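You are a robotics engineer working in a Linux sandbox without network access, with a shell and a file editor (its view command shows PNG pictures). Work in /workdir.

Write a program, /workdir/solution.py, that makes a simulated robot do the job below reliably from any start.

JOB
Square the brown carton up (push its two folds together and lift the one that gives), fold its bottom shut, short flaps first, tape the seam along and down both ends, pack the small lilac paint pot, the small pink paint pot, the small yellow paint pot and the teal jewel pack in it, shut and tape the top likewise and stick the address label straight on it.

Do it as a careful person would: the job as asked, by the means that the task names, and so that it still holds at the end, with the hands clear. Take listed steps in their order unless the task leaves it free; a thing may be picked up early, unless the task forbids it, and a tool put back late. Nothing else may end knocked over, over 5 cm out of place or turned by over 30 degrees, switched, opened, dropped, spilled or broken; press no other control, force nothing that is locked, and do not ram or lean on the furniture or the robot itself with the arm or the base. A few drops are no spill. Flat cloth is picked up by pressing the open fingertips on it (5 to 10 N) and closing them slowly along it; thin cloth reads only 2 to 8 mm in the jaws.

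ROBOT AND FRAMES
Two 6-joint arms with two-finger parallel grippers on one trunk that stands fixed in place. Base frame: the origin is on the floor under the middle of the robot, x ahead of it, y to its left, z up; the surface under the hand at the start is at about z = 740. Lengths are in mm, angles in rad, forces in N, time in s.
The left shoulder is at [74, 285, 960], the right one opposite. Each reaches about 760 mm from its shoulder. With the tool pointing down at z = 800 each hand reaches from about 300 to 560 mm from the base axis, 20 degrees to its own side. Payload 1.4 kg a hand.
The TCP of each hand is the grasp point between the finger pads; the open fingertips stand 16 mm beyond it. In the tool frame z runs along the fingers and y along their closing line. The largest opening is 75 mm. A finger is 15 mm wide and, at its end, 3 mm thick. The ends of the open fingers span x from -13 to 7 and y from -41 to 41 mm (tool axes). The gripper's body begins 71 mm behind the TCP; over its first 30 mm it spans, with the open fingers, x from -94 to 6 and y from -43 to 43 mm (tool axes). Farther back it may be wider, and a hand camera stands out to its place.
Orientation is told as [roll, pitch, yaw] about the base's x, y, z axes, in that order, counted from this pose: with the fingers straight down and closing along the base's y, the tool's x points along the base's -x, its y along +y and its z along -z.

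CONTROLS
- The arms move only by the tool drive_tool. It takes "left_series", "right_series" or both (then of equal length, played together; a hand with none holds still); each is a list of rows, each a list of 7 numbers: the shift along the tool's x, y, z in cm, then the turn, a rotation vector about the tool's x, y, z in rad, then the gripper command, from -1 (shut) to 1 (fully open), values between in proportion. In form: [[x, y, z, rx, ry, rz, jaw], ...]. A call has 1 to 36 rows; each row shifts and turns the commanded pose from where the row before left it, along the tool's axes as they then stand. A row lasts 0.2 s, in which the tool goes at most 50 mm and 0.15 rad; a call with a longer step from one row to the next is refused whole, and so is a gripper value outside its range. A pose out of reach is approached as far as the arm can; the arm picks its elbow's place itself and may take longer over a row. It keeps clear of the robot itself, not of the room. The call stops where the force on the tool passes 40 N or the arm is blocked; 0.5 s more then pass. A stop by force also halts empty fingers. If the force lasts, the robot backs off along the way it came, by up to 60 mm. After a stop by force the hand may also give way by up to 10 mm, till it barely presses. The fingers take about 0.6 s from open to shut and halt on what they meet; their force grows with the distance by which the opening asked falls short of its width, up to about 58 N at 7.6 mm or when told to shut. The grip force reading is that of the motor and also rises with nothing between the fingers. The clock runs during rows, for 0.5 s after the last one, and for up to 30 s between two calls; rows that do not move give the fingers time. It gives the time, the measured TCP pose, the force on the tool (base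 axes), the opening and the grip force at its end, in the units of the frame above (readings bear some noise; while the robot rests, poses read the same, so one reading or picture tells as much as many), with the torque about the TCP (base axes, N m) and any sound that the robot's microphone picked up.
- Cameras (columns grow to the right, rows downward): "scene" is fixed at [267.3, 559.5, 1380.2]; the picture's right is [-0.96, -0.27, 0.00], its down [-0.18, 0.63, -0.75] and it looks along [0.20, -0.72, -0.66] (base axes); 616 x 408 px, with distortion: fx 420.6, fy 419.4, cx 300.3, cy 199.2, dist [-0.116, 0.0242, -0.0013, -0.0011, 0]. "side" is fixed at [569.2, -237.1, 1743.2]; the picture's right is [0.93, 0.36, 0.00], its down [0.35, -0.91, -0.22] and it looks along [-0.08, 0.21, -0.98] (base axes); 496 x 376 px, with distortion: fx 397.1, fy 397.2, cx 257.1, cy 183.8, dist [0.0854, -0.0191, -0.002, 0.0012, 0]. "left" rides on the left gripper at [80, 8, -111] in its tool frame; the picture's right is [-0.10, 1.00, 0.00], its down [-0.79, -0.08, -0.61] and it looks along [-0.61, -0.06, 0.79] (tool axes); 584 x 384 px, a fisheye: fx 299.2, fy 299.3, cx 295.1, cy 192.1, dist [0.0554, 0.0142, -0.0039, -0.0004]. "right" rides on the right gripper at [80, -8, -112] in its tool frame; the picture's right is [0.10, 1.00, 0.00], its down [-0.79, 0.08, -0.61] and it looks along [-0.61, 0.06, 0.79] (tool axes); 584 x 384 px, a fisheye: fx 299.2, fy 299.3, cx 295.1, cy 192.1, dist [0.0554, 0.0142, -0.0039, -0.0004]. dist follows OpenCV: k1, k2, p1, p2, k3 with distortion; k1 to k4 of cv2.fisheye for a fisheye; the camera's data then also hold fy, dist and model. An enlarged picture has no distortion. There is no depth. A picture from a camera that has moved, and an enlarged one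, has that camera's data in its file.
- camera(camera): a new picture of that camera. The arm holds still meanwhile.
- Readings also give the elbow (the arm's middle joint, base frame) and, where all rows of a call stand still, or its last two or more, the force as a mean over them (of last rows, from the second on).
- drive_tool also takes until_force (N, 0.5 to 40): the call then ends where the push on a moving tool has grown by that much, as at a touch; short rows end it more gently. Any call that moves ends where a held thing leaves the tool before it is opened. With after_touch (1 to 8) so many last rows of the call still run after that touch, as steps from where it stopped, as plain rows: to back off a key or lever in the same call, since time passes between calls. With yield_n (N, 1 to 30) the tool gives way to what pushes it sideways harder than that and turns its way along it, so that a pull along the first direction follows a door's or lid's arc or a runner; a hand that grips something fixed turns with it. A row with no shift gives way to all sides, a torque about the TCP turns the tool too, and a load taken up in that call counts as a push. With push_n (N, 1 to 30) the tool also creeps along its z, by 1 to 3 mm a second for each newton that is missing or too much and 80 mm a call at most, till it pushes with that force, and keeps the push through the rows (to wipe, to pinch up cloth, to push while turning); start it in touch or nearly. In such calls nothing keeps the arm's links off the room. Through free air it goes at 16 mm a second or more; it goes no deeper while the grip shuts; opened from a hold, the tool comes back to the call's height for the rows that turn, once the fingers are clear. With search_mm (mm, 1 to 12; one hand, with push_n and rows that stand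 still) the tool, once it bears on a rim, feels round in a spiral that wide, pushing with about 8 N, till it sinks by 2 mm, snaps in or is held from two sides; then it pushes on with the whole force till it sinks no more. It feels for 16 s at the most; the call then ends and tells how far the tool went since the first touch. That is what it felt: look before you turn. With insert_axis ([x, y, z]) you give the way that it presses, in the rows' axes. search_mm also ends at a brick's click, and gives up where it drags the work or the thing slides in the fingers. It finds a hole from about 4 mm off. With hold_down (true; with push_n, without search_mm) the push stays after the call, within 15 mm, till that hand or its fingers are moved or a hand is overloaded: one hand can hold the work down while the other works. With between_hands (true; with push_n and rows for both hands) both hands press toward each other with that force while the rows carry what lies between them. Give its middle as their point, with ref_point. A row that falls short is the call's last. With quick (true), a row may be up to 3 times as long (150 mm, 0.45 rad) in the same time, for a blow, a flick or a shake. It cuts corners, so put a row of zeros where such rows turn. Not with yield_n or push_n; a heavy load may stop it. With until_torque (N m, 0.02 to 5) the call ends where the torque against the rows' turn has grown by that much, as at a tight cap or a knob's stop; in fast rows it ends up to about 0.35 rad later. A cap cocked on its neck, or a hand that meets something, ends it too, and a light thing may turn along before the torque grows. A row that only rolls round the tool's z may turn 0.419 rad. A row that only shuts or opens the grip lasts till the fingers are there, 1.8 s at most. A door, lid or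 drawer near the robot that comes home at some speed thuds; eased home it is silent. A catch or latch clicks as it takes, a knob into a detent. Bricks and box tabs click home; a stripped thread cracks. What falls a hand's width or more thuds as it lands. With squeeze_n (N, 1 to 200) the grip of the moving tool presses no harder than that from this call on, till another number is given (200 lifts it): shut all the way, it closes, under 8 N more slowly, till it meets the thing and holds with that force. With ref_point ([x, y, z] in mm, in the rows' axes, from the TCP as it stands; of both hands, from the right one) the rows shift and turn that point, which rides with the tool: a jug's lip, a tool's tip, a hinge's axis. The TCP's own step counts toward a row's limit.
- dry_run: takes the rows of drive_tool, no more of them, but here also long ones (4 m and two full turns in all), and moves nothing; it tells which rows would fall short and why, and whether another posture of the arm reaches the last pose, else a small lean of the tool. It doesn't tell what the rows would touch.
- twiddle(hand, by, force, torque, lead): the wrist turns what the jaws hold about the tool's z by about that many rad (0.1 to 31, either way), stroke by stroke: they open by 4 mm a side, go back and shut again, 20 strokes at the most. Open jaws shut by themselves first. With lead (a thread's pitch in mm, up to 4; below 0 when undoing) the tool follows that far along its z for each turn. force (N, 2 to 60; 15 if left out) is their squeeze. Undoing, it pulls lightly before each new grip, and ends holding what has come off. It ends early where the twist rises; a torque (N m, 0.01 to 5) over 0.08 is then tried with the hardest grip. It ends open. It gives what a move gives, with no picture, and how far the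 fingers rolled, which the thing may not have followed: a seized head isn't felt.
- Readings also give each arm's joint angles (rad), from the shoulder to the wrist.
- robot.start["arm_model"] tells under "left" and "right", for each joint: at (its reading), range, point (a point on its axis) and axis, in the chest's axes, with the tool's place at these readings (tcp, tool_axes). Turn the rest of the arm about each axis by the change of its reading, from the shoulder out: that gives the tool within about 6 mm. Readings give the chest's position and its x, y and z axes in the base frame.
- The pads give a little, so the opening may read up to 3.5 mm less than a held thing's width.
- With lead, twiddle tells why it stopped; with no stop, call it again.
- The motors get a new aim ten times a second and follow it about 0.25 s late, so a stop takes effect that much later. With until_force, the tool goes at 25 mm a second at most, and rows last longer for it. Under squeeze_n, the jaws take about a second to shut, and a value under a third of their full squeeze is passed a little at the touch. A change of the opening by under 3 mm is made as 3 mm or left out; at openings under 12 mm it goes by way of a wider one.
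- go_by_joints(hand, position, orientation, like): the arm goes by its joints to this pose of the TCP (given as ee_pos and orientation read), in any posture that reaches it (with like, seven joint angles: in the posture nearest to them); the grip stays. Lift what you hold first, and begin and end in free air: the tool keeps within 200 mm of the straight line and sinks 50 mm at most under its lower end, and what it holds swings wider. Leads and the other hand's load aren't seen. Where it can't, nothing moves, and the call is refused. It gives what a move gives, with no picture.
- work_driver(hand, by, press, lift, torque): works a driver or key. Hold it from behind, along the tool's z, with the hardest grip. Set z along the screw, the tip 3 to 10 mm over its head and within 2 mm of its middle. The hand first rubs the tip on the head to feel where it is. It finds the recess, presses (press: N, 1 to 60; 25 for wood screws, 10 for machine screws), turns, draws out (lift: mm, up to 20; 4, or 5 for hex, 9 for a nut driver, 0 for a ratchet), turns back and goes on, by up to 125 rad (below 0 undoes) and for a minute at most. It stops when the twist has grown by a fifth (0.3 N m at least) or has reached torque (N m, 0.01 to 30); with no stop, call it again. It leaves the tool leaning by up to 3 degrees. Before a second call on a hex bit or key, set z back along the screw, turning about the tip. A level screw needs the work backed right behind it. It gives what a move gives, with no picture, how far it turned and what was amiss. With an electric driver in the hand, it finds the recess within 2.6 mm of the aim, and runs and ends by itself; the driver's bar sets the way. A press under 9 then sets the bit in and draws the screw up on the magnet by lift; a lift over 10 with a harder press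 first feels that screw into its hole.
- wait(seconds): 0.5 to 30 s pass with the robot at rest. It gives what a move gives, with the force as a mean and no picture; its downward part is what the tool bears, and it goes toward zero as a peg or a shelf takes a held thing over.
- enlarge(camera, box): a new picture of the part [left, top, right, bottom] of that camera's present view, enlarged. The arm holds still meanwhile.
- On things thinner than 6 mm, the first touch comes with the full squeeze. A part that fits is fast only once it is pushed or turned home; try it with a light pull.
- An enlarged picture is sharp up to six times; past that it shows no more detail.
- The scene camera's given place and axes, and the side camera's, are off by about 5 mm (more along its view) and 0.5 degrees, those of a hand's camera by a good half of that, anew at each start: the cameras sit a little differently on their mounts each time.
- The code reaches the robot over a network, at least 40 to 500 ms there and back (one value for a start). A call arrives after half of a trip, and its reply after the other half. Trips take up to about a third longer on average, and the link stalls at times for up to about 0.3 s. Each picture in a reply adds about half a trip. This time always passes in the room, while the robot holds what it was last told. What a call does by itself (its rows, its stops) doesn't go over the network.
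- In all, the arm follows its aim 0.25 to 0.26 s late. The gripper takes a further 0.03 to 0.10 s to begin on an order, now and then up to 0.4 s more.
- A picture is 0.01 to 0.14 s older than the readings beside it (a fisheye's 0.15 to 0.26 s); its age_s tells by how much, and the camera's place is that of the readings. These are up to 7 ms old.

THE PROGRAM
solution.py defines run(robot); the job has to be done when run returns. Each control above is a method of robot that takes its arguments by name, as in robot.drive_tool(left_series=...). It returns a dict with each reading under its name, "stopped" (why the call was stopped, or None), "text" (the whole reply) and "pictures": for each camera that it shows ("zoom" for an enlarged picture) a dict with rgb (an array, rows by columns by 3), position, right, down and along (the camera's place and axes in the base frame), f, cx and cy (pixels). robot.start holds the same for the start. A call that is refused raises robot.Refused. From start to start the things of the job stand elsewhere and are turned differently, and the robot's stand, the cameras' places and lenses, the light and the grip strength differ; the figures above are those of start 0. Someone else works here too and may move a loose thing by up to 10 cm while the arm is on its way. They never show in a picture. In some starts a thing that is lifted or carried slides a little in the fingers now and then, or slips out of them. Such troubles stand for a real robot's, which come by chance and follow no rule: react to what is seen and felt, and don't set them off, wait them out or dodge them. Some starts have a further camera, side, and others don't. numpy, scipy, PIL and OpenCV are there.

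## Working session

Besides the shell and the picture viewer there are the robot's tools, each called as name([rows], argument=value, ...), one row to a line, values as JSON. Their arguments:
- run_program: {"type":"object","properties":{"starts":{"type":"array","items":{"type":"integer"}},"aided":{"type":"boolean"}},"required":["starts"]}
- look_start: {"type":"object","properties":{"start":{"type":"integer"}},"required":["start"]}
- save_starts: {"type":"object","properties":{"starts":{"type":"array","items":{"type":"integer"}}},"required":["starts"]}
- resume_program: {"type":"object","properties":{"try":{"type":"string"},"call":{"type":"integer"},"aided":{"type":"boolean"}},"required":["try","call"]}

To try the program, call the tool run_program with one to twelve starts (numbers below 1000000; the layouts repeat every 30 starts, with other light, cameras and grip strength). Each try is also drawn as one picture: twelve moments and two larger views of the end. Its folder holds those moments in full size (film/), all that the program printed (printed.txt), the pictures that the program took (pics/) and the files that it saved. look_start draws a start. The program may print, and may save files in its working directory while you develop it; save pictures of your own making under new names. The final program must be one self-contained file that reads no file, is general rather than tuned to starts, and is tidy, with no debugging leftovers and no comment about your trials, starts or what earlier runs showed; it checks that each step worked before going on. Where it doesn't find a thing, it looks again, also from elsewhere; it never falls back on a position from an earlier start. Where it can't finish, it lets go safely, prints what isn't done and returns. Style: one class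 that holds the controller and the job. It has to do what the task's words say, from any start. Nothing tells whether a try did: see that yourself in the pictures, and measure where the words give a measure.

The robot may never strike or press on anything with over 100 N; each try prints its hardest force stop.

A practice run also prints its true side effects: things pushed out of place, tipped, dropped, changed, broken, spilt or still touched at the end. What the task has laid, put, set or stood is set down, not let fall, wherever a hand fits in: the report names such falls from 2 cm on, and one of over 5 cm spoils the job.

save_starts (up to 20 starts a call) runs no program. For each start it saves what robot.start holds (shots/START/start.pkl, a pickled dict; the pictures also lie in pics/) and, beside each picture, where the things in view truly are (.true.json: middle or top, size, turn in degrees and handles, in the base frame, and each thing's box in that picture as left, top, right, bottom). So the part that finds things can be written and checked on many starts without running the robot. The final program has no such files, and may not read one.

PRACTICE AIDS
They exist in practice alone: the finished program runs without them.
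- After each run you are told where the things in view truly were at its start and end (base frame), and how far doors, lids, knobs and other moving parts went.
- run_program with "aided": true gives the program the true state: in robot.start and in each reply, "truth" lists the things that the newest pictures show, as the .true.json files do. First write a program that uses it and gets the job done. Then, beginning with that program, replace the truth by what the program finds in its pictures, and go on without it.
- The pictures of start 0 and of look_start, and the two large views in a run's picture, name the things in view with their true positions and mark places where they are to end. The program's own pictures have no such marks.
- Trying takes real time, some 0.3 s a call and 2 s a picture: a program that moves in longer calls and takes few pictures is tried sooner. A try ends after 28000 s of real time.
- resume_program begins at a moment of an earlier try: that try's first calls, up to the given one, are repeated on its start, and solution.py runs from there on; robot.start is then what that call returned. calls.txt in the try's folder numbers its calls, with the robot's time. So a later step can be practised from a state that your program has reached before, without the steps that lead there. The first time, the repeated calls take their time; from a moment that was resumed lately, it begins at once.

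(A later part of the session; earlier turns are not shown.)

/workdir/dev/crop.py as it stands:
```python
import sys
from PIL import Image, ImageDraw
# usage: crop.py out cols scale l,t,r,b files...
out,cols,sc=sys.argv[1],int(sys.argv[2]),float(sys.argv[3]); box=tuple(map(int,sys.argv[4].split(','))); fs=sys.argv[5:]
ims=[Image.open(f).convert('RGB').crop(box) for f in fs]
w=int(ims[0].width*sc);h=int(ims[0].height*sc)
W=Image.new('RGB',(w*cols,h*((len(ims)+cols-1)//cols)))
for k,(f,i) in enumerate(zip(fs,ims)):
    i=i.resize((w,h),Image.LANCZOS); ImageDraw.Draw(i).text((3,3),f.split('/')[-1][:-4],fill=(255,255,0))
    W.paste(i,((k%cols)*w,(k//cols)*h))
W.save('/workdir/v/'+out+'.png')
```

```bash
cd /workdir; cat src/c_motion.py
```

```text
class Packer:
    """The controller and the job."""

    def __init__(self, robot):
        self.robot = robot
        self.reply = robot.start
        self.fixed = [name for name in robot.start['pictures'] if name not in HANDS]
        self.error = {name: np.zeros(18 if name in HANDS else 6) for name in (*HANDS, *self.fixed)}
        self.mount, self.clear, self.command, self.goal, self.bias = {}, {}, {}, {}, {}
        self.load = dict.fromkeys(HANDS)
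        self.contact = dict.fromkeys(HANDS, 10 * UP)
        self.cargo = dict.fromkeys(HANDS)
        self.places, self.things, self.packed, self.heard = {}, {}, [], ''
        self.gun_grip, self.gun_home, self.gun_rest = GUN_GRIP, None, None
        self.table = self.held = self.hold = self.label_skew = None
        self.porter, self.inward, self.park = 'right', STILL, dict(PARK)
        self.station, self.seam, self.stop, self.steer = None, None, None, 0
        self.closed, self.effort, self.slips = {'bottom': 0, 'top': 0}, 1.1, 0
        self.upset, self.adrift = False, set()
        for hand in HANDS:
            p, R = self.reading(hand)
            view = make_view(hand, robot.start['pictures'][hand])
            self.mount[hand] = (view.at - p) @ R, R.T @ view.R
            self.goal[hand] = Way(jaw=OPEN)
            self.adopt(hand)

    # ------------------------------------------------------------ motion

    def call(self, control, **arguments):
        reply = getattr(self.robot, control)(**arguments)
        if 'left_ee_pos' in reply:
            self.reply = reply
            self.heard += ''.join(line for line in reply['text'].splitlines() if line.startswith('heard'))
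        return reply

    def reading(self, hand):
        angles = Rotation.from_euler('xyz', self.reply[hand + '_orientation'])
        return vec(self.reply[hand + '_ee_pos']), angles.as_matrix() @ FINGERS_DOWN

    def width(self, hand):
        return self.reply[hand + '_width']

    def joints(self, hand):
        """The joints as read, and the torques that they bear."""
        q = inverse(hand, *self.reading(hand))[0]
        beyond = inverse(hand, *self.command[hand])[0] - q
        return q, own_weight(chain(hand, q)) + GAIN * (beyond - np.clip(beyond, -FRICTION, FRICTION) * .7)

    @staticmethod
    def deviation(error, torque):
        """True joint angles less those read."""
        return error[6:12] - FLEX * torque - PLAY * np.tanh(torque / GAIN / .01)

    def true_pose(self, hand, joints, error):
        p, R = chain(hand, joints[0] + self.deviation(error, joints[1]))[:2]
        return BASE[hand] + error[:3] + rot(error[3:6]) @ (p - BASE[hand]), rot(error[3:6]) @ R

    def pose(self, hand):
        return self.true_pose(hand, self.joints(hand), self.error[hand])

    def solve(self, hand, pose):
        """The true joint angles for a pose, and their margin."""
        shift, tilt = self.error[hand][:3], rot(self.error[hand][3:6])
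        return inverse(hand, BASE[hand] + (pose[0] - BASE[hand] - shift) @ tilt, tilt.T @ pose[1])

    def adopt(self, hand, known=True):
        """Take the place where a hand stands as its goal; unless it is known to be so, command it first.

        Where that is refused, the hand is adrift: its commands are off until it is adopted at a freer place.
        """
        self.command[hand] = self.reading(hand)
        self.adrift.discard(hand)
        if not known:
            try:
                self.call('go_by_joints', hand=hand, position=self.reply[hand + '_ee_pos'],
                          orientation=self.reply[hand + '_orientation'])
            except self.robot.Refused:
                self.adrift.add(hand)
        self.bias[hand] = np.zeros(6)
        self.goal[hand] = Way(*self.pose(hand), self.goal[hand].jaw, np.zeros(3))

    def order(self, hand, q, bias, force):
        """The pose to command so that the arm truly stands at q while it exerts the force."""
        c = chain(hand, q)
        torque = joint_torque(c, c.p + c.R @ self.contact[hand], force)
        if self.load[hand]:
            weight, centre = self.load[hand]
            torque = torque + joint_torque(c, c.p + c.R @ centre, weight * UP)
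        q = q + bias + torque / GAIN - self.deviation(self.error[hand], own_weight(c) + torque)
        return chain(hand, np.clip(q, Q_MIN + .004, Q_MAX - .004))[:2]

    @staticmethod
    def between(hand, a, b, count, by_joints=False):
        """So many even steps from pose a to pose b."""
        shares = np.arange(1, count + 1) / count
        if by_joints:
            qa, qb = inverse(hand, *a[:2])[0], inverse(hand, *b[:2])[0]
            return [chain(hand, qa + (qb - qa) * s)[:2] for s in shares[:-1]] + [tuple(b[:2])]
        w = rot_vector(a[1].T @ b[1])
        return [(a[0] + (b[0] - a[0]) * s, a[1] @ rot(w * s)) for s in shares]

    @staticmethod
    def stride(a, b, step, swing):
        return max(norm(b[0] - a[0]) / step, norm(rot_vector(a[1].T @ b[1])) / swing)

    def move(self, left=None, right=None, step=25, swing=.1, by_joints=False, hold=0, **options):
        """Lead the hands together through their waypoints; returns why they stopped, if they did.

        An arm that ends far behind its command counts as blocked, so such a move ends by dropping the lead for friction.
        """
        routes = {h: w if isinstance(w, list) else [w] for h, w in zip(HANDS, (left, right)) if w is not None}
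        paths = {h: [self.goal[h]] for h in routes}
        for i in range(max(map(len, routes.values()))):
            ends = {h: Way(*(old if new is None else new
                             for new, old in zip(Way(*route[min(i, len(route) - 1)]), paths[h][-1])))
                    for h, route in routes.items()}
            count = max(1, *(math.ceil(norm(ends[h].force - paths[h][-1].force) / 3) for h in routes))
            while True:
                legs = {h: self.between(h, paths[h][-1], ends[h], count, by_joints) for h in routes}
                excess = max(self.stride(a, b, step, swing)
                             for h in routes for a, b in zip([paths[h][-1]] + legs[h], legs[h]))
                if excess <= 1.001:
                    break
                count = max(count + 1, int(count * excess))
            for h in routes:
                forces = np.linspace(paths[h][-1].force, ends[h].force, count + 1)[1:]
                paths[h] += [Way(*pose, ends[h].jaw, force) for pose, force in zip(legs[h], forces)]
        plans, slack = {}, {}
        for h, path in paths.items():
            path += [path[-1]] * hold
            solved = [self.solve(h, way) for way in path]
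            if min(margin for _, margin in solved[1:]) < min(solved[0][1], 0) - .06:
                raise Trouble(f'a pose is out of the {h} arm\'s reach')
            bias, plans[h] = self.bias[h], []
            for (before, _), (q, _), way in zip(solved, solved[1:], path[1:]):
                bias = np.clip(bias + 4 * (q - before), np.minimum(bias, -FRICTION), np.maximum(bias, FRICTION))
                plans[h].append((self.order(h, q, bias, way.force), way, bias))
            slack[h] = self.order(h, q, -bias / 2, way.force), way, -bias / 2
        if max(norm(plan[-1][0][0] - plan[-1][1].p) for plan in plans.values()) > 65:
            plans = {h: plan + [plan[-1], slack[h]] for h, plan in plans.items()}
        return self.play(plans, **options)

    def play(self, plans, **options):
        """Send planned commands as rows, in as many calls as they take."""
        rows, states = {h: [] for h in plans}, {h: [] for h in plans}
        now = dict(self.command)
        for steps in zip(*plans.values()):
            count = 1 + int(max(self.stride(now[h], step[0], 49, .147) for h, step in zip(plans, steps)))
            for h, (command, way, bias) in zip(plans, steps):
                for pose in self.between(h, now[h], command, count):
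                    p, R = now[h]
                    rows[h].append(np.r_[(pose[0] - p) @ R / 10, rot_vector(R.T @ pose[1]),
                                         np.clip(2 * way.jaw / OPEN - 1, -1, 1)].tolist())
                    states[h].append((pose, way, bias))
                    now[h] = pose
        for first in range(0, len(rows[h]), 36):
            reply = self.call('drive_tool', **{h + '_series': rows[h][first:first + 36] for h in plans}, **options)
            for h in plans:
                self.command[h], self.goal[h], self.bias[h] = states[h][first:first + 36][-1]
            known = 'commanded pose is now' in reply['text']
            if reply['stopped'] or known or 'out of reach' in reply['text']:
                for h in HANDS if known else plans:
                    self.adopt(h, known and h in plans)
                return reply['stopped'] or 'ended early'
        return None

    def settle(self, *hands, tolerance=1.5, tries=2):
        """Work off what friction leaves between free hands and their goals."""
        for _ in range(tries):
            plans = {}
            for h in hands:
                way, pose = self.goal[h], self.pose(h)
                if self.stride(pose, way, tolerance, .012) > 1:
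                    q, bias = self.solve(h, way)[0], self.bias[h]
                    lack = q - self.solve(h, pose)[0]
                    bias = bias + np.clip(3 * lack, np.minimum(-FRICTION - bias, lack), np.maximum(FRICTION - bias, lack))
                    bias = np.clip(bias, -4 * FRICTION, 4 * FRICTION)
                    plans[h] = [(self.order(h, q, bias, way.force), way, bias)] * 2
            if not plans:
                return
            self.play(plans)

    def anchored(self, hand, legs):
        """Some legs, moved to where a hand has come to rest, so that it no longer strains toward its goal."""
        (p, R), goal = self.pose(hand), self.goal[hand]
        self.goal[hand], self.bias[hand] = goal._replace(p=p, R=R), np.zeros(6)
        return [[shifted(way, p - goal.p, R=R @ goal.R.T @ way.R) for way in leg] for leg in legs]

    def swing_to(self, left=None, right=None, hold=0):
        return self.move(left, right, step=45, swing=.14, by_joints=True, hold=hold)

    def spheres(self, hand, q, way=Way(), true=True):
        """Spheres that cover an arm in a posture: as it truly stands, or as its controller takes it to."""
        jaw, error = self.goal[hand].jaw if way.jaw is None else way.jaw, self.error[hand]
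        if not true:
            return body(chain(hand, q - error[6:12]), jaw)
        spheres = body(chain(hand, q), jaw, self.cargo[hand] if way.cargo is None else way.cargo)
        spheres[:, :3] = BASE[hand] + error[:3] + (spheres[:, :3] - BASE[hand]) @ rot(error[3:6]).T
        return spheres

    def gaps(self, hand, q, way, ignore=()):
        """Room (mm) that a posture leaves to the table, the chest, its own upper arm, the other arm and each thing."""
        def to_robot(spheres, true):
            tool, arm = np.split(spheres, [-len(ARM)])
            theirs = None if other in ignore else self.spheres(other, self.solve(other, self.goal[other])[0], true=true)
            return vec(clearance(spheres, CHEST).min() + 3 + 5 * true, min(clearance(tool, SHOULDER[hand]).min() + 8, apart(tool, arm[:6])),
                       math.inf if theirs is None else apart(spheres, theirs) - (8 if true else 20))

        other, own = OTHER[hand], self.spheres(hand, q, way)
        robot = to_robot(own, True)
        if robot.min() < 45:
            robot = np.minimum(robot, to_robot(self.spheres(hand, q, way, False), False))
        heights = own[:, 2] - own[:, 3] - TABLE
        if 'table' in ignore:
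            heights[:2 * len(FINGER)] += 28
            heights[2 * len(FINGER) + len(PALM):-len(ARM)] += 28
        return np.r_[heights.min(), robot, room(own, [b for name, blocks in self.things.items() if name not in ignore for b in blocks])]

    def ease(self, hand, ways, ignore=(), floor=-math.inf):
        """The least room that some poses leave, with 0.01 rad to a joint's limit counted as 1 mm.

        It is not worked out in full once it falls to the floor.
        """
        least, postures = math.inf, []
        for way in ways:
            q, margin = self.solve(hand, way)
            least = min(least, 100 * margin - 100 * (margin < 0))
            postures.append(q)
            if least <= floor:
                return least
        for q, way in zip(postures, ways):
            least = min(least, self.gaps(hand, q, way, ignore).min())
            if least <= floor:
                break
        return least

    def route(self, hand, way, shyness=.1):
        """Waypoints that lead a hand to a pose round everything known; it draws away from what its ends are close to."""
        now = self.goal[hand]
        wide = Way(jaw=max(now.jaw, way.jaw or 0))
        start, end = self.solve(hand, now)[0], self.solve(hand, way)[0]
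        ends = [(q, self.gaps(hand, q, wide) - 3) for q in (start, end)]
        enough = np.full(len(ends[0][1]), 22.)
        enough[1:4] += 80 * max(shyness - .1, 0)

        def span(a, b):
            return abs((b - a) * vec(400, 400, 400, 240, 200, 160)).max()

        def fits(q):
            need = np.min([gaps + shyness * max(span(q, at) - 25, 0) for at, gaps in ends], 0)
            outreach = (chain(hand, q).origins[4] - BASE[hand]) @ heading(-SIDE[hand] * math.degrees(q[0]))
            bent = q[2] >= min(.7, start[2], end[2])
            return outreach > 70 and bent and (self.gaps(hand, q, wide) >= np.minimum(need, enough)).all()

        def free(a, b):
            return all(fits(a + (b - a) * share) for share in (np.arange(2 + span(a, b) // 12) * .618 + .5) % 1)

        def pose_of(q):
            return Way(*self.true_pose(hand, (q, np.zeros(6)), np.r_[self.error[hand][:6], np.zeros(6)]), way.jaw)

        if free(start, end):
            return [way]
        rng = np.random.default_rng(0)
        seen = [start], [end]
        lifted = [self.solve(hand, shifted(pose, lift * UP))[0] for lift in (70, 140, 220, 300) for pose in (now, way)]
        for k in range(400 if shyness else 1500):
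            q = (start, end, (start + end) / 2)[k % 3] + rng.normal(size=6) * min(.15 + k / 300, .9) + vec(0, -.2, 0, 0, 0, 0)
            q = np.clip(lifted[k] if k < len(lifted) else q, Q_MIN + .1, Q_MAX - .1)
            if not fits(q) or norm(self.solve(hand, pose_of(q))[0] - q) > .1:
                continue
            for side in (0, 1):
                if free(seen[side][0], q):
                    for mate in sorted(seen[1 - side], key=lambda m: norm(m - q) + norm(m - seen[1 - side][0]))[:4]:
                        if free(q, mate):
                            vias = (mate, q) if side else (q, mate)
                            return [pose_of(via) for via in vias if via is not start and via is not end] + [way]
                    seen[side].append(q)
        if shyness:
            return self.route(hand, way, 0)
        raise Trouble(f'the {hand} arm finds no way round the things on the table')

    def travel(self, hold=0, **ways):
        """Take one hand after the other to its pose, first the one whose pose is freer of the other arm.

        A hand that runs into something goes back the way it came.
        """
        leeway = {hand: self.gaps(hand, self.solve(hand, way)[0], way)[3] for hand, way in ways.items()}
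        order = sorted(ways, key=leeway.get, reverse=True)
        if leeway[order[0]] < 12 and len(order) > 1:
            self.stand_by(order[1])
        for hand in order:
            for shyness in (.1, .3, .5):
                start, route = self.goal[hand], self.route(hand, ways[hand], shyness)
                if not self.swing_to(**{hand: route}, hold=hold):
                    break
                if self.load[hand] and not self.holds_gun():
                    raise Slipped('the tape gun has slipped out of the fingers')
            else:
                raise HeldUp(f'the {hand} arm is held up on its way')
            if hand in self.adrift:
                self.adopt(hand, False)
                self.swing_to(**{hand: route[-1]}, hold=hold)
            if self.stride(self.pose(hand), self.goal[hand], 38, .2) > 1:
                self.adopt(hand, False)
                self.swing_to(**{hand: route[-2::-1] + [start]})
                raise HeldUp(f'the {hand} hand has run into something')

    def stand_by(self, hand):
        if self.stride(self.goal[hand], self.park[hand], 20, .2) > 1:
            self.travel(**{hand: self.park[hand]._replace(jaw=OPEN if self.cargo[hand] is None else 0)})

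    def grip(self, hand, jaw, **options):
        return self.move(**{hand: Way(jaw=jaw)}, hold=4, **options)

    def off_wall(self, hand, q):
        """The way for a posture; where it would take the right arm into the wall beside the table, it is turned inward."""
        def gap(posture):
            spheres = body(chain(hand, posture), OPEN)
            return ((spheres[:, :3] - self.table.at) @ heading(self.table.yaw + 90) - spheres[:, 3]).min()

        if hand == 'right' and self.table and gap(q) < 10:
            turned = q + np.outer(np.arange(17) * .05, np.eye(6)[0])
            q = max(turned, key=lambda posture: min(gap(posture), 50))
        return Way(*chain(hand, q)[:2], OPEN)

    def begin(self):
        """Make the commanded poses known, see roughly where the table is, then clear its view."""
        for h in HANDS:
            self.adopt(h, False)
        views = itertools.starmap(make_view, self.robot.start['pictures'].items())
        with contextlib.suppress(Trouble):
            self.table = table_frame([view._replace(tint=tints(view.rgb) - table_tint([view.rgb])) for view in views])
        self.park = {h: self.off_wall(h, inverse(h, *PARK[h][:2])[0]) for h in HANDS}
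        self.swing_to(**self.park)
```

```bash
cd /workdir; cat src/f_plan.py src/e_find.py; cat dev/ev.sh dev/sm.sh; ls runs | tail -14
```

```text
    # ------------------------------------------------------------ planning
    # A recipe gives, for a hand and a style, some legs: lists of ways in the frame of the thing worked on.
    # A task holds a recipe and the styles to choose from for each hand that takes part.

    def styled(self, hand, place, recipe, styles, ignore, floor=-math.inf):
        """The legs of the first style that leaves a hand ample room, or else of the best, and that room."""
        best = None
        for style in styles:
            legs = [carried(place, leg) for leg in recipe(hand, *style)]
            value = self.ease(hand, sum(legs, []), ignore, floor)
            if value > floor:
                best, floor = legs, value
            if floor >= AMPLE:
                break
        return best, floor

    def rehearse(self, name, place, tasks, ignore=(), floor=-math.inf):
        """The least room that some tasks leave with the thing at that place, and the spheres that the arms pass."""
        least, passed = math.inf, [NOTHING]
        for task in tasks:
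            for h, (recipe, styles) in task.items():
                legs, value = self.styled(h, place, recipe, styles, (name, 'table', *HANDS, *ignore), floor)
                if legs is None:
                    return floor, None
                least = min(least, value)
                passed += [self.spheres(h, self.solve(h, way)[0], way) for way in sum(legs, [])]
        return least, np.vstack(passed)

    @staticmethod
    def on_the_way(name, start, end, sweep=(), count=5):
        """The blocks of a thing at some places between two; at the last also those that it is going to sweep."""
        change = np.r_[(end.at - start.at)[:2], end.yaw - start.yaw, np.zeros(len(start.shape))]
        way = [blocks_of(name, nudged(start, change * share)) for share in np.linspace(0, 1, count + int(abs(change[2]) / 25))]
        return way[:-1] + [way[-1] + [block(end.at, turn('z', end.yaw), *box) for box in sweep]]

    def in_the_way(self, passed, blocks):
        """Those of the goods that stand in the way of some spheres and blocks, the nearest first."""
        names = [name for name in GOODS if name in self.things and
                 min(room(passed, self.things[name]).min(), room(shell(self.things[name]), blocks).min(initial=99)) < 10]
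        return sorted(names, key=lambda name: norm(self.middle(name) - BASE['right']))

    def footing(self, place, feet):
        """How far the points on which a thing has to rest lie inside the table's edges.

        Where the work has had to move in from the edge, an overhang counts less as long as the middle is well borne.
        """
        lack = AMPLE - self.inset(place.at + feet @ turn('z', place.yaw).T).min()
        return AMPLE - lack / (1 + norm(self.inward) / 40 * (self.inset(place.at + feet.mean(0) @ turn('z', place.yaw).T) > 55))

    def passage(self, name, end, fixtures, feet):
        """The room that a thing has on its way to a place, and its first stop: that place, or one clear of an obstacle."""
        def room_between(a, b):
            first, *rest = (room(np.c_[at + own[:, :3] @ turn('z', yaw).T, own[:, 3]], fixtures)
                            for at, yaw in zip(np.linspace(a.at, b.at, 14), np.linspace(a.yaw, b.yaw, 14)))
            return AMPLE + 2 * (np.min(rest, 0) - np.minimum(first, 14)).min()

        now = self.places[name]
        own = shell(blocks_of(name, now._replace(at=STILL, yaw=0)), 8)
        best = room_between(now, end), end
        for shift, yaw in itertools.product(np.vstack([(0, 0), ring(45, count=8), ring(85, count=8)]), (end.yaw, now.yaw)):
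            stop = now._replace(at=now.at + vec(*shift, 0), yaw=yaw)
            if best[0] < AMPLE - 6 and self.footing(stop, feet) > -10 and room_between(now, stop) > AMPLE - 2:
                best = max(best, (min(AMPLE, room_between(stop, end)) - 4, stop), key=lambda way: way[0])
        return best

    def choose_station(self, name, ideal, swings, tasks, feet, sweep, lane, bonus, reach=150):
        """A place near the ideal one at which a thing stands firm and the tasks can be done, and the first stop on the way.

        The lane, given as spheres, is left free for a hand that has to get past.
        """
        now = self.places[name]
        fixtures = [CHEST] + [b for other, blocks in self.things.items() if other not in (name, *GOODS) for b in blocks]
        steps = np.arange(-reach, reach + 1, 25)
        wishes = [(math.hypot(x, y, 3 * swing), now._replace(at=ideal.at + vec(x, y, 0), yaw=ideal.yaw + swing))
                  for x, y, swing in itertools.product(steps, steps, swings) if math.hypot(x, y) <= reach]
        if min(swings) - 8 < now.yaw - ideal.yaw < max(swings) + 8:
            wishes.append((math.hypot(norm(now.at - ideal.at), 3 * (now.yaw - ideal.yaw)) - bonus, now))
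        best, least = None, 600
        for cost, place in sorted(wishes, key=lambda wish: wish[0]):
            floor = AMPLE - (least - cost) / 15
            value = min(AMPLE, self.footing(place, feet))
            if value > floor:
                way = self.on_the_way(name, now, place, sweep)
                value = min(value, room(shell(way[-1]), fixtures).min() + 5, room(lane, way[-1]).min(initial=AMPLE) + 5)
            if value > floor:
                left, passed = self.rehearse(name, place, tasks, GOODS, floor)
                value = min(value, left)
            if value > floor:
                left, stop = self.passage(name, place, fixtures, feet)
                cost += 15 * (AMPLE - min(value, left)) + 50 * len(self.in_the_way(passed, sum(way, [])))
                if cost < least:
                    best, least = (place, stop), cost
        if best is None:
            raise Trouble(f'there is no room on the table to work on the {name}')
        return best

    def approach(self, name, task, ignore=()):
        """Take the hands to the start of a task and look again from there; returns each hand's legs."""
        for _ in range(4):
            place, plan = self.places[name], {}
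            for h, (recipe, choice) in task.items():
                plan[h], value = self.styled(h, place, recipe, choice, (name, 'table', *HANDS, *ignore))
                if value < -15:
                    raise Trouble(f'the {h} hand cannot get at the {name}')
            for h in HANDS:
                if h not in task and self.cargo[h] is None:
                    self.stand_by(h)
            try:
                self.travel(hold=4, **{h: legs[0][0] for h, legs in plan.items()})
            except HeldUp:
                self.locate(name, [h for h in HANDS if self.cargo[h] is None])
                continue
            now = self.track(self.pictures_of(self.middle(name)), name)
            if now is None:
                now = self.inspect(name, [h for h in HANDS if self.cargo[h] is None])
                if norm(now.at - place.at) < 8 and abs(now.yaw - place.yaw) < 4:
                    self.travel(**{h: legs[0][0] for h, legs in plan.items()})
            self.note(name, now)
            if norm(now.at - place.at) < 8 and abs(now.yaw - place.yaw) < 4:
                return self.moved_along(plan, place, now)
        raise Trouble(f'the {name} does not stay put')

    @staticmethod
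    def moved_along(plan, old, new):
        change = Place(new.at - turn('z', new.yaw - old.yaw) @ old.at, new.yaw - old.yaw)
        return {h: [carried(change, leg) for leg in legs] for h, legs in plan.items()}

    def follow(self, plan, leg, hands=HANDS, **options):
        """Play one leg of a plan."""
        return self.move(**{h: legs[leg] for h, legs in plan.items() if h in hands}, **options)

    # ------------------------------------------------------------ keeping track of things

    def inset(self, points):
        """How far points lie inside the table's near and side edges."""
        own = (points - self.table.at) @ turn('z', self.table.yaw)
        return np.minimum(own[..., 0], np.minimum(own[..., 1], self.table.shape[0] - own[..., 1]))

    def note(self, name, place):
        self.places[name], self.things[name] = place, blocks_of(name, place)
        return place

    def forget(self, name):
        self.things.pop(name, None)
        return self.places.pop(name)

    def search(self, views, name, allowed=True):
        """Find a thing anywhere on the table; once it has been handled, the tape gun may lie any way round and jut out."""
        kind, yaws, margin = KINDS[name], KINDS[name].yaws, 10
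        if name == 'tape gun' and self.gun_home:
            yaws, margin = range(-120, 240, 4), -220
        for guess in scout(views, kind.marks, yaws, (self.inset(MAP) > margin) & allowed):
            if guess.match > .05:
                place = fit(views, kind.model, guess._replace(shape=(2,) * (name == 'blank')), (5, *kind.spread))
                if place.match > kind.least - .05 and place.doubt[:2].max() < 4:
                    return place
        return None

    def map_table(self, shots):
        """Find the table and everything on it, and level the calibration by them."""
        shots, found = [self.tinted(shot) for shot in shots], {}
        small = ('tape gun', 'label', *GOODS)
        for names, reaches in ((small[:1], (20, 14, 10, 7, 5, 4)), (small, (8, 6, 4, 3, 3)), ((*small, 'blank', 'card'), ())):
            views = [self.place(shot) for shot in shots]
            self.table = table_frame(views)
            found.update((name, place) for name in names if name not in found
                         for place in [self.search(views, name)] if place)
            self.level(shots, found, reaches)
        for name, place in found.items():
            self.note(name, fit(views, KINDS[name].model, place, (2, *KINDS[name].spread)))
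        corner, axes, width = self.table.at, turn('z', self.table.yaw), self.table.shape[0]
        self.things['room'] = [block(corner, axes, (-900, -500, 0), (1500, 2, 2000))]
        beside = ((MAP - corner) @ axes)[(votes(views, 'teal', TABLE + 20) > .3) & (self.inset(MAP) < 0)]
        beside = beside[(beside[:, 0] > 0) & (beside[:, 1] > width)]
        if len(beside) > 100:
            low, high = np.percentile(beside, (1, 99), 0)
            self.things['room'].append(block(corner, axes, (*low[:2] - 10, 0), (*high[:2] + 10, TABLE + 45)))
        for h in HANDS:
            self.goal[h] = Way(*self.pose(h), *self.goal[h][2:])

    def pictures_of(self, point):
        """Views from the fixed cameras, and from the hand cameras that face a point."""
        names = list(self.fixed)
        for h in HANDS:
            (p, R), (offset, axes) = self.pose(h), self.mount[h]
            if unit(point - p - R @ offset) @ R @ axes[:, 2] > .55:
                names.append(h)
        return [self.look(name) for name in names]

    def watch(self, hand, point, distance, aside=0):
        """Take a hand to where its camera has a clear view of a point."""
        offset, axes = self.mount[hand]
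        ahead = bearing(point - BASE[hand]) + aside
        for share, tilt, swing in itertools.product((1, .8, 1.25, 1.6), (25, 10, 40, 55, 0), (0, 20, -20, 40, -40)):
            R = aim(ahead - SIDE[hand] * swing, tilt)
            way = Way(point - R @ (axes @ unit((0, -.3, 1)) * distance * share + offset), R, OPEN, STILL)
            if self.ease(hand, [way], floor=25) > 25:
                with contextlib.suppress(Trouble):
                    return self.travel(hold=4, **{hand: way})
                break
        return self.travel(hold=4, **{hand: self.park[hand]})

    def middle(self, name):
        blocks = self.things[name]
        return np.mean([b.centre for b in blocks], 0)

    def track(self, views, name):
        """A thing's place in some views: where it was last, or else near there. None if it is not made out."""
        def best(starts, spread):
            return max((fit(views, kind.model, start, spread) for start in starts), key=lambda place: place.match)

        kind, last = KINDS[name], self.places[name]
        found = [best([last], (6, *kind.spread))]
        if name == 'blank' and found[0].match < .75:
            found.append(best([last._replace(shape=(opening,)) for opening in (2, 12, 25, 40, 55, 70, 85)], (14, 6, 6)))
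        if max(place.match for place in found) < (.72 if kind.marks else .62):
            near = norm(MAP - last.at) < (450 if name == 'tape gun' else 280)
            if name == 'blank' or not kind.marks:
                lump = [('brown', TABLE + 12 + (self.middle(name)[2] - TABLE) * .8, np.vstack([ring(35), ring(75)]))]
                peak = (next(scout(views, lump, [0], (self.inset(MAP) > 0) & near)).at - self.middle(name))[:2]
                for shape in [last.shape] + [place.shape for place in found[1:] if abs(place.shape[0] - last.shape[0]) > 10]:
                    starts = [nudged(last._replace(shape=shape), np.r_[xy, yaw, np.zeros(len(shape))])
                              for yaw in (0, -20, 20, -40, 40) for xy in np.vstack([(0, 0), peak, peak + ring(45, count=6)])]
                    found.append(best([best(starts, np.r_[30, 15, np.minimum(kind.spread[1:], 2)])], (6, *kind.spread)))
            if kind.marks:
                found += filter(None, [self.search(views, name, near)])
        place = max(found, key=lambda place: place.match)
        if norm(place.at - last.at) > 6:
            place = best([place], (6, *kind.spread))
        return place if place.match > kind.least and place.doubt[:2].max() < 2.2 else None

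    def locate(self, name, hands=HANDS):
        """Measure a thing's place anew; where that fails, some hands go to look from elsewhere."""
        for aside in (0, 35, -35, None):
            place = self.track(self.pictures_of(self.middle(name)), name)
            if place:
                return self.note(name, place)
            if aside is not None:
                for h in hands:
                    self.watch(h, self.middle(name), 400, aside)
        raise Trouble(f'the {name} is not to be seen')

    def inspect(self, name, hands=HANDS):
        """Step back and measure a thing's place."""
        for h in hands:
            self.watch(h, self.middle(name), 400)
        return self.locate(name, hands)

    def tell_apart(self, states):
        """Of some places, each under the name of its kind, keep the one that the pictures bear out; returns that name."""
        for name, place in states.items():
            self.note(name, place)
        middle = np.mean([self.middle(name) for name in states], 0)
        for aside in (0, 35, -35):
            for h in HANDS:
                self.watch(h, middle, 400, aside)
            views = self.pictures_of(middle)
            found = {name: place for name in states for place in [self.track(views, name)] if place}
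            if found:
                for name in states:
                    self.forget(name)
                name = max(found, key=lambda name: found[name].match)
                self.note(name, found[name])
                return name
        raise Trouble('the carton is not to be seen')

    def seek(self, name):
        """Look all over the table for a thing that has not been seen."""
        for x, y in ((200, 150), (400, 150), (120, 330), (300, 380), (150, 750), (400, 750)):
            point = self.table.at + turn('z', self.table.yaw) @ vec(x, y, TABLE)
            self.watch('right' if y < 500 else 'left', point, 330)
            place = self.search(self.pictures_of(point), name)
            if place:
                return self.note(name, place)
        raise Trouble(f'the {name} is nowhere to be seen')

#!/bin/bash
# ev.sh run pattern maxlines
grep -E "note:|!!|station \(|$2" /workdir/runs/$1/log.txt | sed 's/  */ /g; s/\. / /g; s/\.\]/]/g; s/\[ /[/g' | cut -c1-${W:-120} | head -${3:-60}
#!/bin/bash
# sm.sh run... : troubles and notes of runs
for r in "$@"; do echo "=== $r"; grep -E '!!|note:|inside|== saved (square|shut|turn|pack|stick)' /workdir/runs/$r/log.txt | grep -vE "note: None heard: (snap|rip|rip, snap|snap, rip)$" | sed 's/\. / /g; s/\.\]/]/g; s/\[ */[/g; s/  */ /g; s/ at call / /; s/== saved //; s/out of reach, approached as far as the arm can/OOR/' | awk '/inside/{last=$0; next} {if(last!="" && /^pack/){print last; last=""} print}' | cut -c1-${W:-170} | awk '/^(square|shut|turn|pack|stick)/{printf "%s; ", $0; n=1; next} {if(n)print ""; n=0; print} END{if(n)print ""}'; done
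125_start45
125_start75
126_start135
126_start150
126_start151
126_start152
126_start153
126_start154
126_start155
126_start156
126_start157
126_start158
126_start159
126_start75
```

```bash
cd /workdir; cat dev/tail.py | head -170; cat x/e3.py; cat dev/pk.py
```

```text
# ================================================================ DEV ONLY
import pickle, re, sys, os, time, traceback
np.set_printoptions(precision=1, suppress=True, linewidth=170)
LOG = open('log.txt', 'a')
def log(*a): print(*a, file=LOG, flush=True)
class Dev(Packer):
    n = 0; T = {}; verbose = False
    def call(s, control, **k):
        r = super().call(control, **k); s.n += 1
        s.T = dict(s.T, **{t['name']: t for t in r.get('truth', [])}); s.fresh = {t['name']: t for t in r.get('truth', [])}
        if 'left_ee_pos' in r:
            notes = [l for l in r['text'].split('\n') if l.strip() and not re.match(r'(t:|left_|right_|chest|left joints|right joints|pictures|hardest|stops so)', l)]
            if (notes or r['stopped']) and not (len(notes) == 1 and 'rip' in notes[0]): log(f'#{s.n} note:', repr(r['stopped']), *notes)
        return r
    def move(s, left=None, right=None, **k):
        st = super().move(left, right, **k)
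        if s.verbose: s.report(*[h for h, w in zip(HANDS, (left, right)) if w is not None])
        return st
    def look(s, name):
        v = super().look(name); os.makedirs('views', exist_ok=True); keep(f'views/{s.n:03d}_{name}', (v, s.fresh)); return v
    def report(s, *hands):
        for h in hands:
            p, R = s.pose(h); log(f'#{s.n}', h[0], 'at', p, 'err', p - s.goal[h].p, 'rot', np.degrees(rot_vector(R @ s.goal[h].R.T)), 'F', vec(s.reply.get(h + '_mean force', s.reply[h + '_ft_force'])), 'w', s.width(h))
    def save(s, name=''):
        d = {k: v for k, v in s.__dict__.items() if k not in ('robot', 'reply', 'spy', 'move')}
        pickle.dump(pack(d), open(f'st_{s.n}.pkl', 'wb')); log('== saved', name, 'at call', s.n, 't', s.reply['t'])
    def restore(s, run, n): s.__dict__.update(unpack(pickle.load(open(f'/workdir/runs/{run}/st_{n}.pkl', 'rb'))))
    def bl(s, *a):
        T = getattr(s, 'fresh', {}); o = ''
        for n, t in sorted(T.items(), key=lambda x: x[0].split()[::-1]):
            if 'now' in t and abs(t['now']) > 1.5 and not (n.endswith('wall') and abs(t['now'] - 90) < 3): o += ' ' + ''.join(w[0] for w in n.split()[2:]).rstrip('f') + '=%d' % t['now']
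        t = T.get('brown carton inside'); c = T.get('brown carton')
        log(f'#{s.n}', *a, 'T:', o, t and (t['top'], t['yaw']), c and c.get('tilt'))
def pack(x):
    if isinstance(x, tuple) and hasattr(x, '_fields'): return ('__nt__', type(x).__name__, [pack(v) for v in x])
    if isinstance(x, dict): return {k: pack(v) for k, v in x.items()}
    if isinstance(x, (list, tuple)): return type(x)(pack(v) for v in x)
    return x
def unpack(x):
    if isinstance(x, tuple) and len(x) == 3 and isinstance(x[0], str) and x[0] == '__nt__': return globals()[x[1]](*[unpack(v) for v in x[2]])
    if isinstance(x, dict): return {k: unpack(v) for k, v in x.items()}
    if isinstance(x, (list, tuple)): return type(x)(unpack(v) for v in x)
    return x
def keep(name, x): pickle.dump(pack(x), open(name + '.pkl', 'wb'))
def fetch(f): return unpack(pickle.load(open(f, 'rb')))
def resume(robot, run=None, n=0):
    s = Dev.__new__(Dev); s.robot = robot; s.reply = robot.start
    s.contact = dict.fromkeys(HANDS, 10 * UP); s.cargo = dict.fromkeys(HANDS); s.things = {}; s.adrift = set()
    if run: s.restore(run, n); return s
    shots, s.mount, s.T, s.fixed = fetch('/workdir/runs/040_start24/shots.pkl'); s.error, s.clear = fetch('/workdir/v/err24.pkl')
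    s.command, s.bias, s.load, s.n = {}, {}, dict.fromkeys(HANDS), n; s.goal = {h: Way(jaw=robot.start[h + '_width']) for h in HANDS}
    for h in HANDS:
        s.call('go_by_joints', hand=h, position=s.reply[h + '_ee_pos'], orientation=s.reply[h + '_orientation'])
    for h in HANDS: s.adopt(h)
    return s
def zoom(s, name, P, w=80):
    v = s.__dict__.setdefault('fx', {}).get(name) if name in s.fixed else None
    if v is None: v = s.fx[name] = s.look(name)
    hh, ww = v.rgb.shape[:2]; u, t = project(v, P); u = np.clip(u, w, ww - w); t = np.clip(t, w * hh / ww, hh - w * hh / ww)
    return s.call('enlarge', camera=name, box=[int(u - w), int(t - w * hh / ww), int(u + w), int(t + w * hh / ww)])['pictures']['zoom']
def boxT(s):
    t = s.T.get('brown carton inside'); return vec(t['top']), t['yaw']
def marg(h, ways): return min(inverse(h, w[0], w[1])[1] for w in ways)
def peek(s, hand, P, d, az, tilt, roll=0):
    "hand pose whose camera has P a little above its picture centre, d away"
    R = aim(az, tilt, roll); o, A = s.mount[hand]
    return Way(vec(P) - R @ (A @ unit(vec(0, -.3, 1))) * d - R @ o, R, OPEN)
def ortho(v, o, G, x0, x1, y0, y1, z, k=.5):
    "plane z of frame (o,G); x to the right, y up; ticks every 10/50"
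    im = lookup(v.rgb, project(v, grid(o + G @ vec(x0, y1, z), G[:, 0] * k, -G[:, 1] * k, (x1 - x0) / k, (y1 - y0) / k)), cv2.INTER_CUBIC).copy()
    for x in range(-(-x0 // 10) * 10, x1, 10):
        for y in range(-(-y0 // 10) * 10, y1, 10):
            cv2.circle(im, (int((x - x0) / k), int((y1 - y) / k)), 1 if x % 50 == 0 and y % 50 == 0 else 0, (255, 255, 0), -1)
        if x % 50 == 0: cv2.putText(im, str(x), (int((x - x0) / k) - 8, 10), 0, .33, (255, 255, 255))
    for y in range(-(-y0 // 50) * 50, y1, 50): cv2.putText(im, str(y), (0, int((y1 - y) / k) + 3), 0, .33, (255, 255, 255))
    return im
def show(ims, cols=2, name='a'):
    h, w = max(i.shape[0] for i in ims), max(i.shape[1] for i in ims); W = np.zeros((h * -(-len(ims) // cols), w * cols, 3), np.uint8)
    for k, i in enumerate(ims): W[k // cols * h:k // cols * h + i.shape[0], k % cols * w:k % cols * w + i.shape[1]] = i if i.ndim == 3 else i[..., None]
    cv2.imwrite(f'/workdir/v/{name}.png', W[:, :, ::-1])
def truth_of(T, name):
    try:
        if name == 'tape gun':
            t = T['red tape gun']; return vec(t['centre']) + turn('z', t['yaw']) @ vec(141.5, -50, 0), t['yaw']
        if name == 'label': t = T['address label']; return vec(t['centre']), t['yaw'] + 90
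        if name == 'blank': t = T['brown carton']; return vec(t['centre']), t['yaw'] + 180
        if 'carton' in name: t = T['brown carton inside']; return vec(t['top']), t['yaw']
        t = [v for k, v in T.items() if k.endswith(name.replace(' pot', ' paint pot'))][0]; return vec(t['centre']), t['yaw']
    except Exception: return None
def brief(a):
    if isinstance(a, Place): return '(%.0f %.0f %.0f°)' % (*a.at[:2], a.yaw)
    if isinstance(a, (float, np.floating)): return '%.0f' % a
    return str(a) if isinstance(a, (str, int)) else None
def traced(name):
    f = getattr(Packer, name)
    def g(s, *a, **k):
        s.depth = getattr(s, 'depth', 0) + 1; log(f'#{s.n} t{s.reply["t"]:.0f}', '>' * s.depth, name, *filter(None, map(brief, a)))
        try: r = f(s, *a, **k)
        finally: s.depth -= 1
        if name == 'choose_station': log('    station', brief(r[0]), 'stay' if r[0] is s.places[a[0]] else '' if r[1] is r[0] else 'via ' + brief(r[1]))
        return r
    setattr(Dev, name, g)
def _note(s, name, p):
    if p.doubt is not None and sys._getframe(1).f_code.co_name in ('locate', 'approach', 'seek', 'map_table', 'tell_apart'):
        t = truth_of(getattr(s, 'fresh', {}), name)
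        log(f'#{s.n}   saw', name, brief(p), vec(p.shape).round() if len(p.shape) else '', 'm%.2f' % p.match, *(('err', (p.at - t[0])[:2], '%.1f°' % wrap(p.yaw - t[1], 180) * ('pot' not in name)) if t else ()))
        if name in ('blank', 'carton', 'upended carton'): s.bl()
    return Packer.note(s, name, p)
Dev.note = _note
def _follow(s, plan, leg, hands=HANDS, **k):
    st = Packer.follow(s, plan, leg, hands, **k)
    if s.verbose is not None: log(f'#{s.n}   leg', leg, *[f'{h[0]} err {(s.pose(h)[0] - s.goal[h].p).round()} F {vec(s.reply[h + "_ft_force"]).round()} w{s.width(h):.0f}' for h in plan if h in hands], st or '')
    if getattr(s, 'spy', None): s.spy()
    return st
Dev.follow = _follow
for _n in ('choose_station relocate take convey seek inspect slide_blank open_blank tip_up draw_in ready_gun swing_gun grasp_gun bring spread fold_shorts fold_longs fetch_gun regrip_gun lay_gun tape tape_seam flip roll_over pack put_in lower_into withdraw set_down stick_label peel return_gun close').split():
    if hasattr(Packer, _n): traced(_n)
def attempt(s, *steps):
    for step in steps:
        name, *a = step if isinstance(step, tuple) else (step,)
        try: getattr(s, name)(*a); s.depth = 0; s.save(name)
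        except Exception as e:
            log(traceback.format_exc()[-900:]); print('FAILED', name, repr(e)); return False
    return True
def started(robot):
    s = Dev(robot); s.prepare(); s.save('mapped'); return s
def _map(s, shots):
    keep('shots', (shots, s.mount, s.T, s.fixed)); Packer.map_table(s, shots)
Dev.map_table = _map
def again(robot):
    "resume from the newest state saved on this start at this moment"
    import glob
    start = re.search(r'_start(\d+)', os.getcwd()).group(1)
    for f in sorted(glob.glob(f'/workdir/runs/*_start{start}/log.txt'), reverse=True):
        for n, t in re.findall(r'== saved .* at call (\d+) t ([\d.]+)', open(f).read()):
            if -.15 < robot.start['t'] - float(t) < 6:
                s = resume(robot, f.split('/')[-2], int(n)); [s.__dict__.setdefault(k, v) for k, v in dict(station=None, gun_rest=None, held=None, label_skew=None, slips=0, upset=False, adrift=set(), closed={'bottom': 0, 'top': 0}).items()]; s.depth = 0; s.packed = list(s.packed); log('resumed', f, n)
                return s
    raise RuntimeError(f'no state at t {robot.start["t"]}')
def _persist(s, what, step, tries=3):
    def logged():
        try: step()
        except Exception as e:
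            log('!! TROUBLE', what, repr(e)[:200], [(f.name, f.lineno) for f in traceback.extract_tb(e.__traceback__) if f.name not in ('g', 'logged', '<lambda>')][-6:]); raise
    if what in getattr(s, 'done', ()): return True
    if getattr(s, 'stop_after', None) in getattr(s, 'done', ()): return True
    ok = Packer.persist(s, what, logged, tries); s.depth = 0
    if ok and 'clear' not in what: s.done = [*getattr(s, 'done', ()), what]; s.save(what.split()[0] + ' ' + what.split()[-1])
    return ok
Dev.persist = _persist
def _saving(name):
    f = getattr(Dev, name)
    def g(s, *a, **k):
        r = f(s, *a, **k); d = s.depth; s.save(name); s.depth = d; return r
    setattr(Dev, name, g)
for _n in ('fold_shorts', 'fold_longs'): _saving(_n)
STEPS = ['find the things', 'square the carton up', 'shut and tape the bottom', 'turn the carton over', 'pack the goods', 'shut and tape the top', 'stick the label on', 'put the tape gun back']
def carry_on(s, first=None, last=None):
    "first, last: indices into STEPS"
    if first is not None: s.done = STEPS[:first]
    s.stop_after = None if last is None else STEPS[last]; s.work()
def spying(s):
    def spy():
        f = [x.name for x in traceback.extract_stack()]
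        if not {'take', 'relocate', 'slide_blank'} & set(f): 
            s.call('camera', camera='side' if 'side' in s.fixed and {'tape_seam', 'put_in'} & set(f) else 'scene'); s.bl()
            if 'put_in' in f and s.packed:
                with contextlib.suppress(Exception): inside(s, GOODS, s.fresh)
class Over(BaseException): pass
MARK = [0, 0]
def capped(s, control, f=Dev.call, **k):
    t, n = s.reply['t'], len(getattr(s, 'done', ()))
    if n != MARK[0]: MARK[:] = n, t
    if t > 2050 or t - MARK[1] > 850: raise Over
    return f(s, control, **k)
Dev.call = capped
def run(robot):
    s = Dev(robot); spying(s); s.verbose = False
    try: carry_on(s)
    except Over: print('dev cap reached'); return
    for n in s.fixed: s.look(n)
"""pk.py run cam t0 t1 cols scale l,t,r,b : that camera's pictures between two times"""
import sys,os,subprocess
run,cam,t0,t1=sys.argv[1],sys.argv[2],float(sys.argv[3]),float(sys.argv[4]); calls=[l.split() for l in open(f'/workdir/runs/{run}/calls.txt') if l[0].isdigit()]
pics=sorted((f for f in os.listdir(f'/workdir/runs/{run}/pics') if f.endswith('png') and not f.startswith('000')),key=lambda f:int(f.split('_')[0]))
shots=[c for c in calls if c[3] in('camera','enlarge')][-len(pics):]
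sel=[(c,f) for c,f in zip(shots,pics) if t0<=float(c[1])<=t1 and cam in f]
print([(c[0],c[1],f[:-4]) for c,f in sel])
subprocess.run(['python3','/workdir/dev/crop.py','a',*sys.argv[5:8],*[f'/workdir/runs/{run}/pics/'+f for c,f in sel]])
```

```bash
cd /workdir; W=150 dev/ev.sh 126_start156 "blank|carton|tip_up|leg" 90
```

```text
#30 saw blank (409 187 149°) [2] m0.88 err [-5.5 -2.5] 0.2°
#30 t44 > choose_station blank (400 120 118°) 70
 station (425 120 118°) via (349 126 149°)
#41 leg 1 r err [-2 2 1] F [0 -1 1] w66 
#44 leg 2 r err [-1 -0 4] F [2 1 2] w66 
#47 leg 3 r err [-4 -1 -6] F [-1 -0 -3] w44 
#50 leg 1 r err [-2 -1 2] F [1 0 2] w44 
#52 leg 2 r err [-2 0 0] F [1 -0 3] w44 
#54 leg 3 r err [-0 -1 -7] F [-1 -0 -2] w56 
#54 t101 > slide_blank (349 126 149°)
#60 saw blank (411 186 149°) [1] m0.93 err [-4.5 -2.9] 0.5°
#61 leg 1 l err [-6 -3 -1] F [-1 -0 1] w0 r err [-7 3 -3] F [-0 1 2] w0 
#62 leg 2 l err [-8 -1 1] F [-2 -0 10] w0 r err [-8 5 3] F [-2 -2 8] w0 
#63 leg 3 l err [2 -3 2] F [4 1 4] w0 r err [-0 4 3] F [4 4 4] w0 
#64 leg 4 l err [2 -2 -1] F [-0 0 -2] w0 r err [1 2 -6] F [-1 -0 -2] w0 
#64 t116 >> inspect blank
#70 saw blank (360 138 159°) [2] m0.90 err [-5.4 -0.4] 0.3°
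#70 t120 > choose_station blank (400 120 118°) 100
 station (400 95 94°) 
#82 leg 1 r err [-2 -1 2] F [-8 -4 0] w63 
#85 leg 2 r err [-1 -0 4] F [2 0 2] w63 
#88 leg 3 r err [-7 -2 -16] F [-1 -1 -3] w44 
#92 leg 1 r err [-4 -0 1] F [1 0 1] w44 
#94 leg 2 r err [0 -1 -0] F [-0 1 2] w44 
#96 leg 3 r err [-1 -0 -8] F [-2 0 -2] w56 
#96 t154 > slide_blank (400 95 94°)
#102 saw blank (360 138 159°) [1] m0.89 err [-4.5 -0.3] 0.0°
#103 leg 1 l err [-9 1 -0] F [0 -0 2] w0 r err [-7 2 0] F [0 1 2] w0 
#104 leg 2 l err [-10 3 0] F [-1 -0 10] w0 r err [-9 0 3] F [2 1 11] w0 
#105 leg 3 l err [25 -6 5] F [-4 0 3] w0 r err [6 -2 2] F [4 2 4] w0 
#106 leg 4 l err [2 1 -2] F [0 -1 -2] w0 r err [3 -2 -1] F [0 -1 -3] w0 
#106 t171 >> inspect blank
#112 saw blank (420 79 89°) [2] m0.88 err [-5.5 -0.6] 0.4°
#112 t177 > choose_station blank (400 120 118°) 130
 station (420 79 89°) stay
#112 t177 > open_blank 25
#118 saw blank (420 75 90°) [2] m0.86 err [-6.3 -4.8] 0.6°
#119 leg 1 l err [-5 -1 -1] F [1 1 1] w0 r err [-4 -2 -0] F [-0 1 2] w0 
#123 leg 2 l err [3 1 0] F [-1 6 5] w0 r err [0 2 0] F [-4 -8 2] w0 
#126 leg 3 l err [3 2 -0] F [-5 4 5] w0 r err [-2 -48 12] F [-4 -18 4] w0 
#128 leg 4 l err [1 1 -5] F [-0 -1 -3] w0 r err [-3 1 -4] F [-0 -0 -3] w0 
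#129 t203 >> inspect blank
#135 saw blank (420 86 88°) [1] m0.87 err [-5.2 -1.3] 0.6°
#135 t209 > choose_station blank (400 120 118°) 70
 station (425 120 118°) 
#135 t209 > slide_blank (425 120 118°)
#141 saw blank (420 83 87°) [2] m0.86 err [-5.2 -3.6] 0.1°
#142 leg 1 l err [-5 1 -1] F [1 -0 1] w0 r err [-4 3 -3] F [0 1 2] w8 
#143 leg 2 l err [-6 2 2] F [-0 1 9] w0 r err [-5 -0 3] F [-1 1 11] w0 
#144 leg 3 l err [-1 5 1] F [5 -2 5] w0 r err [6 8 4] F [-9 -5 3] w0 
#145 leg 4 l err [4 3 -2] F [-1 0 -2] w0 r err [-2 2 -8] F [-2 -1 -2] w0 
#145 t224 >> inspect blank
#151 saw blank (431 128 118°) [2] m0.90 err [-5.2 -0.4] -0.0°
#151 t229 > choose_station blank (400 120 118°) 100
 station (431 128 118°) stay
#151 t229 > open_blank 25
#157 saw blank (430 126 118°) [1] m0.94 err [-6 -2.1] 0.4°
#158 leg 1 l err [-8 -3 -2] F [0 -0 2] w0 r err [-2 -1 3] F [1 1 2] w0 
#162 leg 2 l err [-5 0 1] F [-3 4 9] w0 r err [-0 1 2] F [2 -4 4] w0 
#165 leg 3 l err [-3 -2 1] F [-4 5 6] w0 r err [-3 10 6] F [-5 -8 2] w0 
#167 leg 4 l err [5 2 -2] F [-1 -0 -2] w0 r err [0 1 5] F [-4 -2 -2] w0 
#168 t257 >> inspect blank
#174 saw blank (426 136 117°) [21] m0.87 err [-5.5 -0.7] -0.0°
#174 t262 > open_blank 85
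#180 saw blank (428 134 116°) [22] m0.91 err [-4.2 -3.2] -0.6°
#181 leg 1 l err [-8 1 -2] F [-1 1 1] w0 r err [-0 -2 2] F [1 1 2] w51 
#185 leg 2 l err [3 -0 1] F [-3 6 4] w0 r err [-9 -3 -10] F [7 -3 0] w51 
#188 leg 3 l err [5 1 0] F [-3 2 3] w0 r err [-5 -4 0] F [-4 -9 5] w49 
#190 leg 4 l err [2 -2 -1] F [-0 -0 -2] w0 r err [-10 9 -9] F [-3 -1 8] w49 
#194 leg 5 r err [-5 -11 -6] F [-4 -7 7] w49 
#198 leg 6 r err [3 1 2] F [-7 -2 -2] w49 
#199 t360 >> inspect blank
#205 saw blank (440 132 115°) [88] m0.80 err [-3.8 -0.2] -0.3°
#205 t365 > tip_up
#211 saw blank (440 130 115°) [88] m0.89
#212 leg 1 l err [-5 0 -2] F [-2 1 4] w0 r err [0 0 3] F [1 -1 2] w0 
#216 leg 2 l err [3 -1 3] F [-4 5 5] w0 r err [-3 -3 -5] F [4 -5 1] w0 
#222 leg 3 l err [-0 -13 4] F [-4 -1 -1] w0 r err [-9 9 5] F [-11 -6 -2] w0 
#224 leg 4 l err [2 -1 1] F [0 -1 -2] w0 r err [1 -0 4] F [-10 -3 -2] w0 
#225 saw blank (440 130 115°) [88] m0.89 err [-48.1 -68.4] -0.3°
#231 saw blank (485 198 115°) [77] m0.79 err [-2.7 -0.2] 0.3°
#231 t397 > tip_up
#237 saw blank (484 223 120°) [52] m0.82 err [-3.7 0.6] -1.2°
!! TROUBLE square the carton up Trouble('the right hand cannot get at the blank') [('erect', 1877), ('tip_up', 1836), ('approach', 1454)]
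#240 t421 > choose_station blank (400 120 118°) 70
 station (400 95 118°) via (453 254 118°)
#240 t421 > slide_blank (453 254 118°)
#246 saw blank (484 231 119°) [61] m0.88 err [-3.4 0.4] 0.2°
#252 saw blank (484 232 119°) [61] m0.85 err [-2.7 0.9] -0.3°
#253 leg 1 l err [-5 0 -1] F [0 -0 2] w0 r err [-2 -4 -12] F [6 7 1] w0 
```

```bash
cd /workdir; grep -E "^#(20[5-9]|21[0-9]|22[0-9]|23[0-9]) " runs/126_start156/log.txt | grep "T:" | cut -c1-160; python3 dev/pk.py 126_start156 scene 362 425 4 1.5 130,60,450,300
```

```text
#205 T:  None 0
#211 T:  None None
#213 T:  None None
#217 T:  bw=99 lw=80 rw=80 None None
#223 T:  bw=116 lw=63 rw=63 ([452.0, 177.0, 864.0], -63.0) 22
#225 T:  bw=102 lw=77 rw=77 None 0
#225 T:  bw=102 lw=77 rw=77 None 0
#231 T:  bw=102 lw=77 rw=77 ([448.0, 179.0, 818.0], -65.0) 0
#237 T:  bb=1 bw=127 lw=52 rw=52 ([449.0, 199.0, 819.0], -59.0) 0
[('202', '365.3', '222_scene'), ('208', '373.1', '228_scene'), ('213', '375.8', '233_scene'), ('217', '379.8', '237_scene'), ('218', '379.9', '238_scene'), ('223', '386.6', '243_scene'), ('225', '388.5', '245_scene'), ('228', '396.9', '248_scene'), ('234', '413.4', '254_scene')]
```

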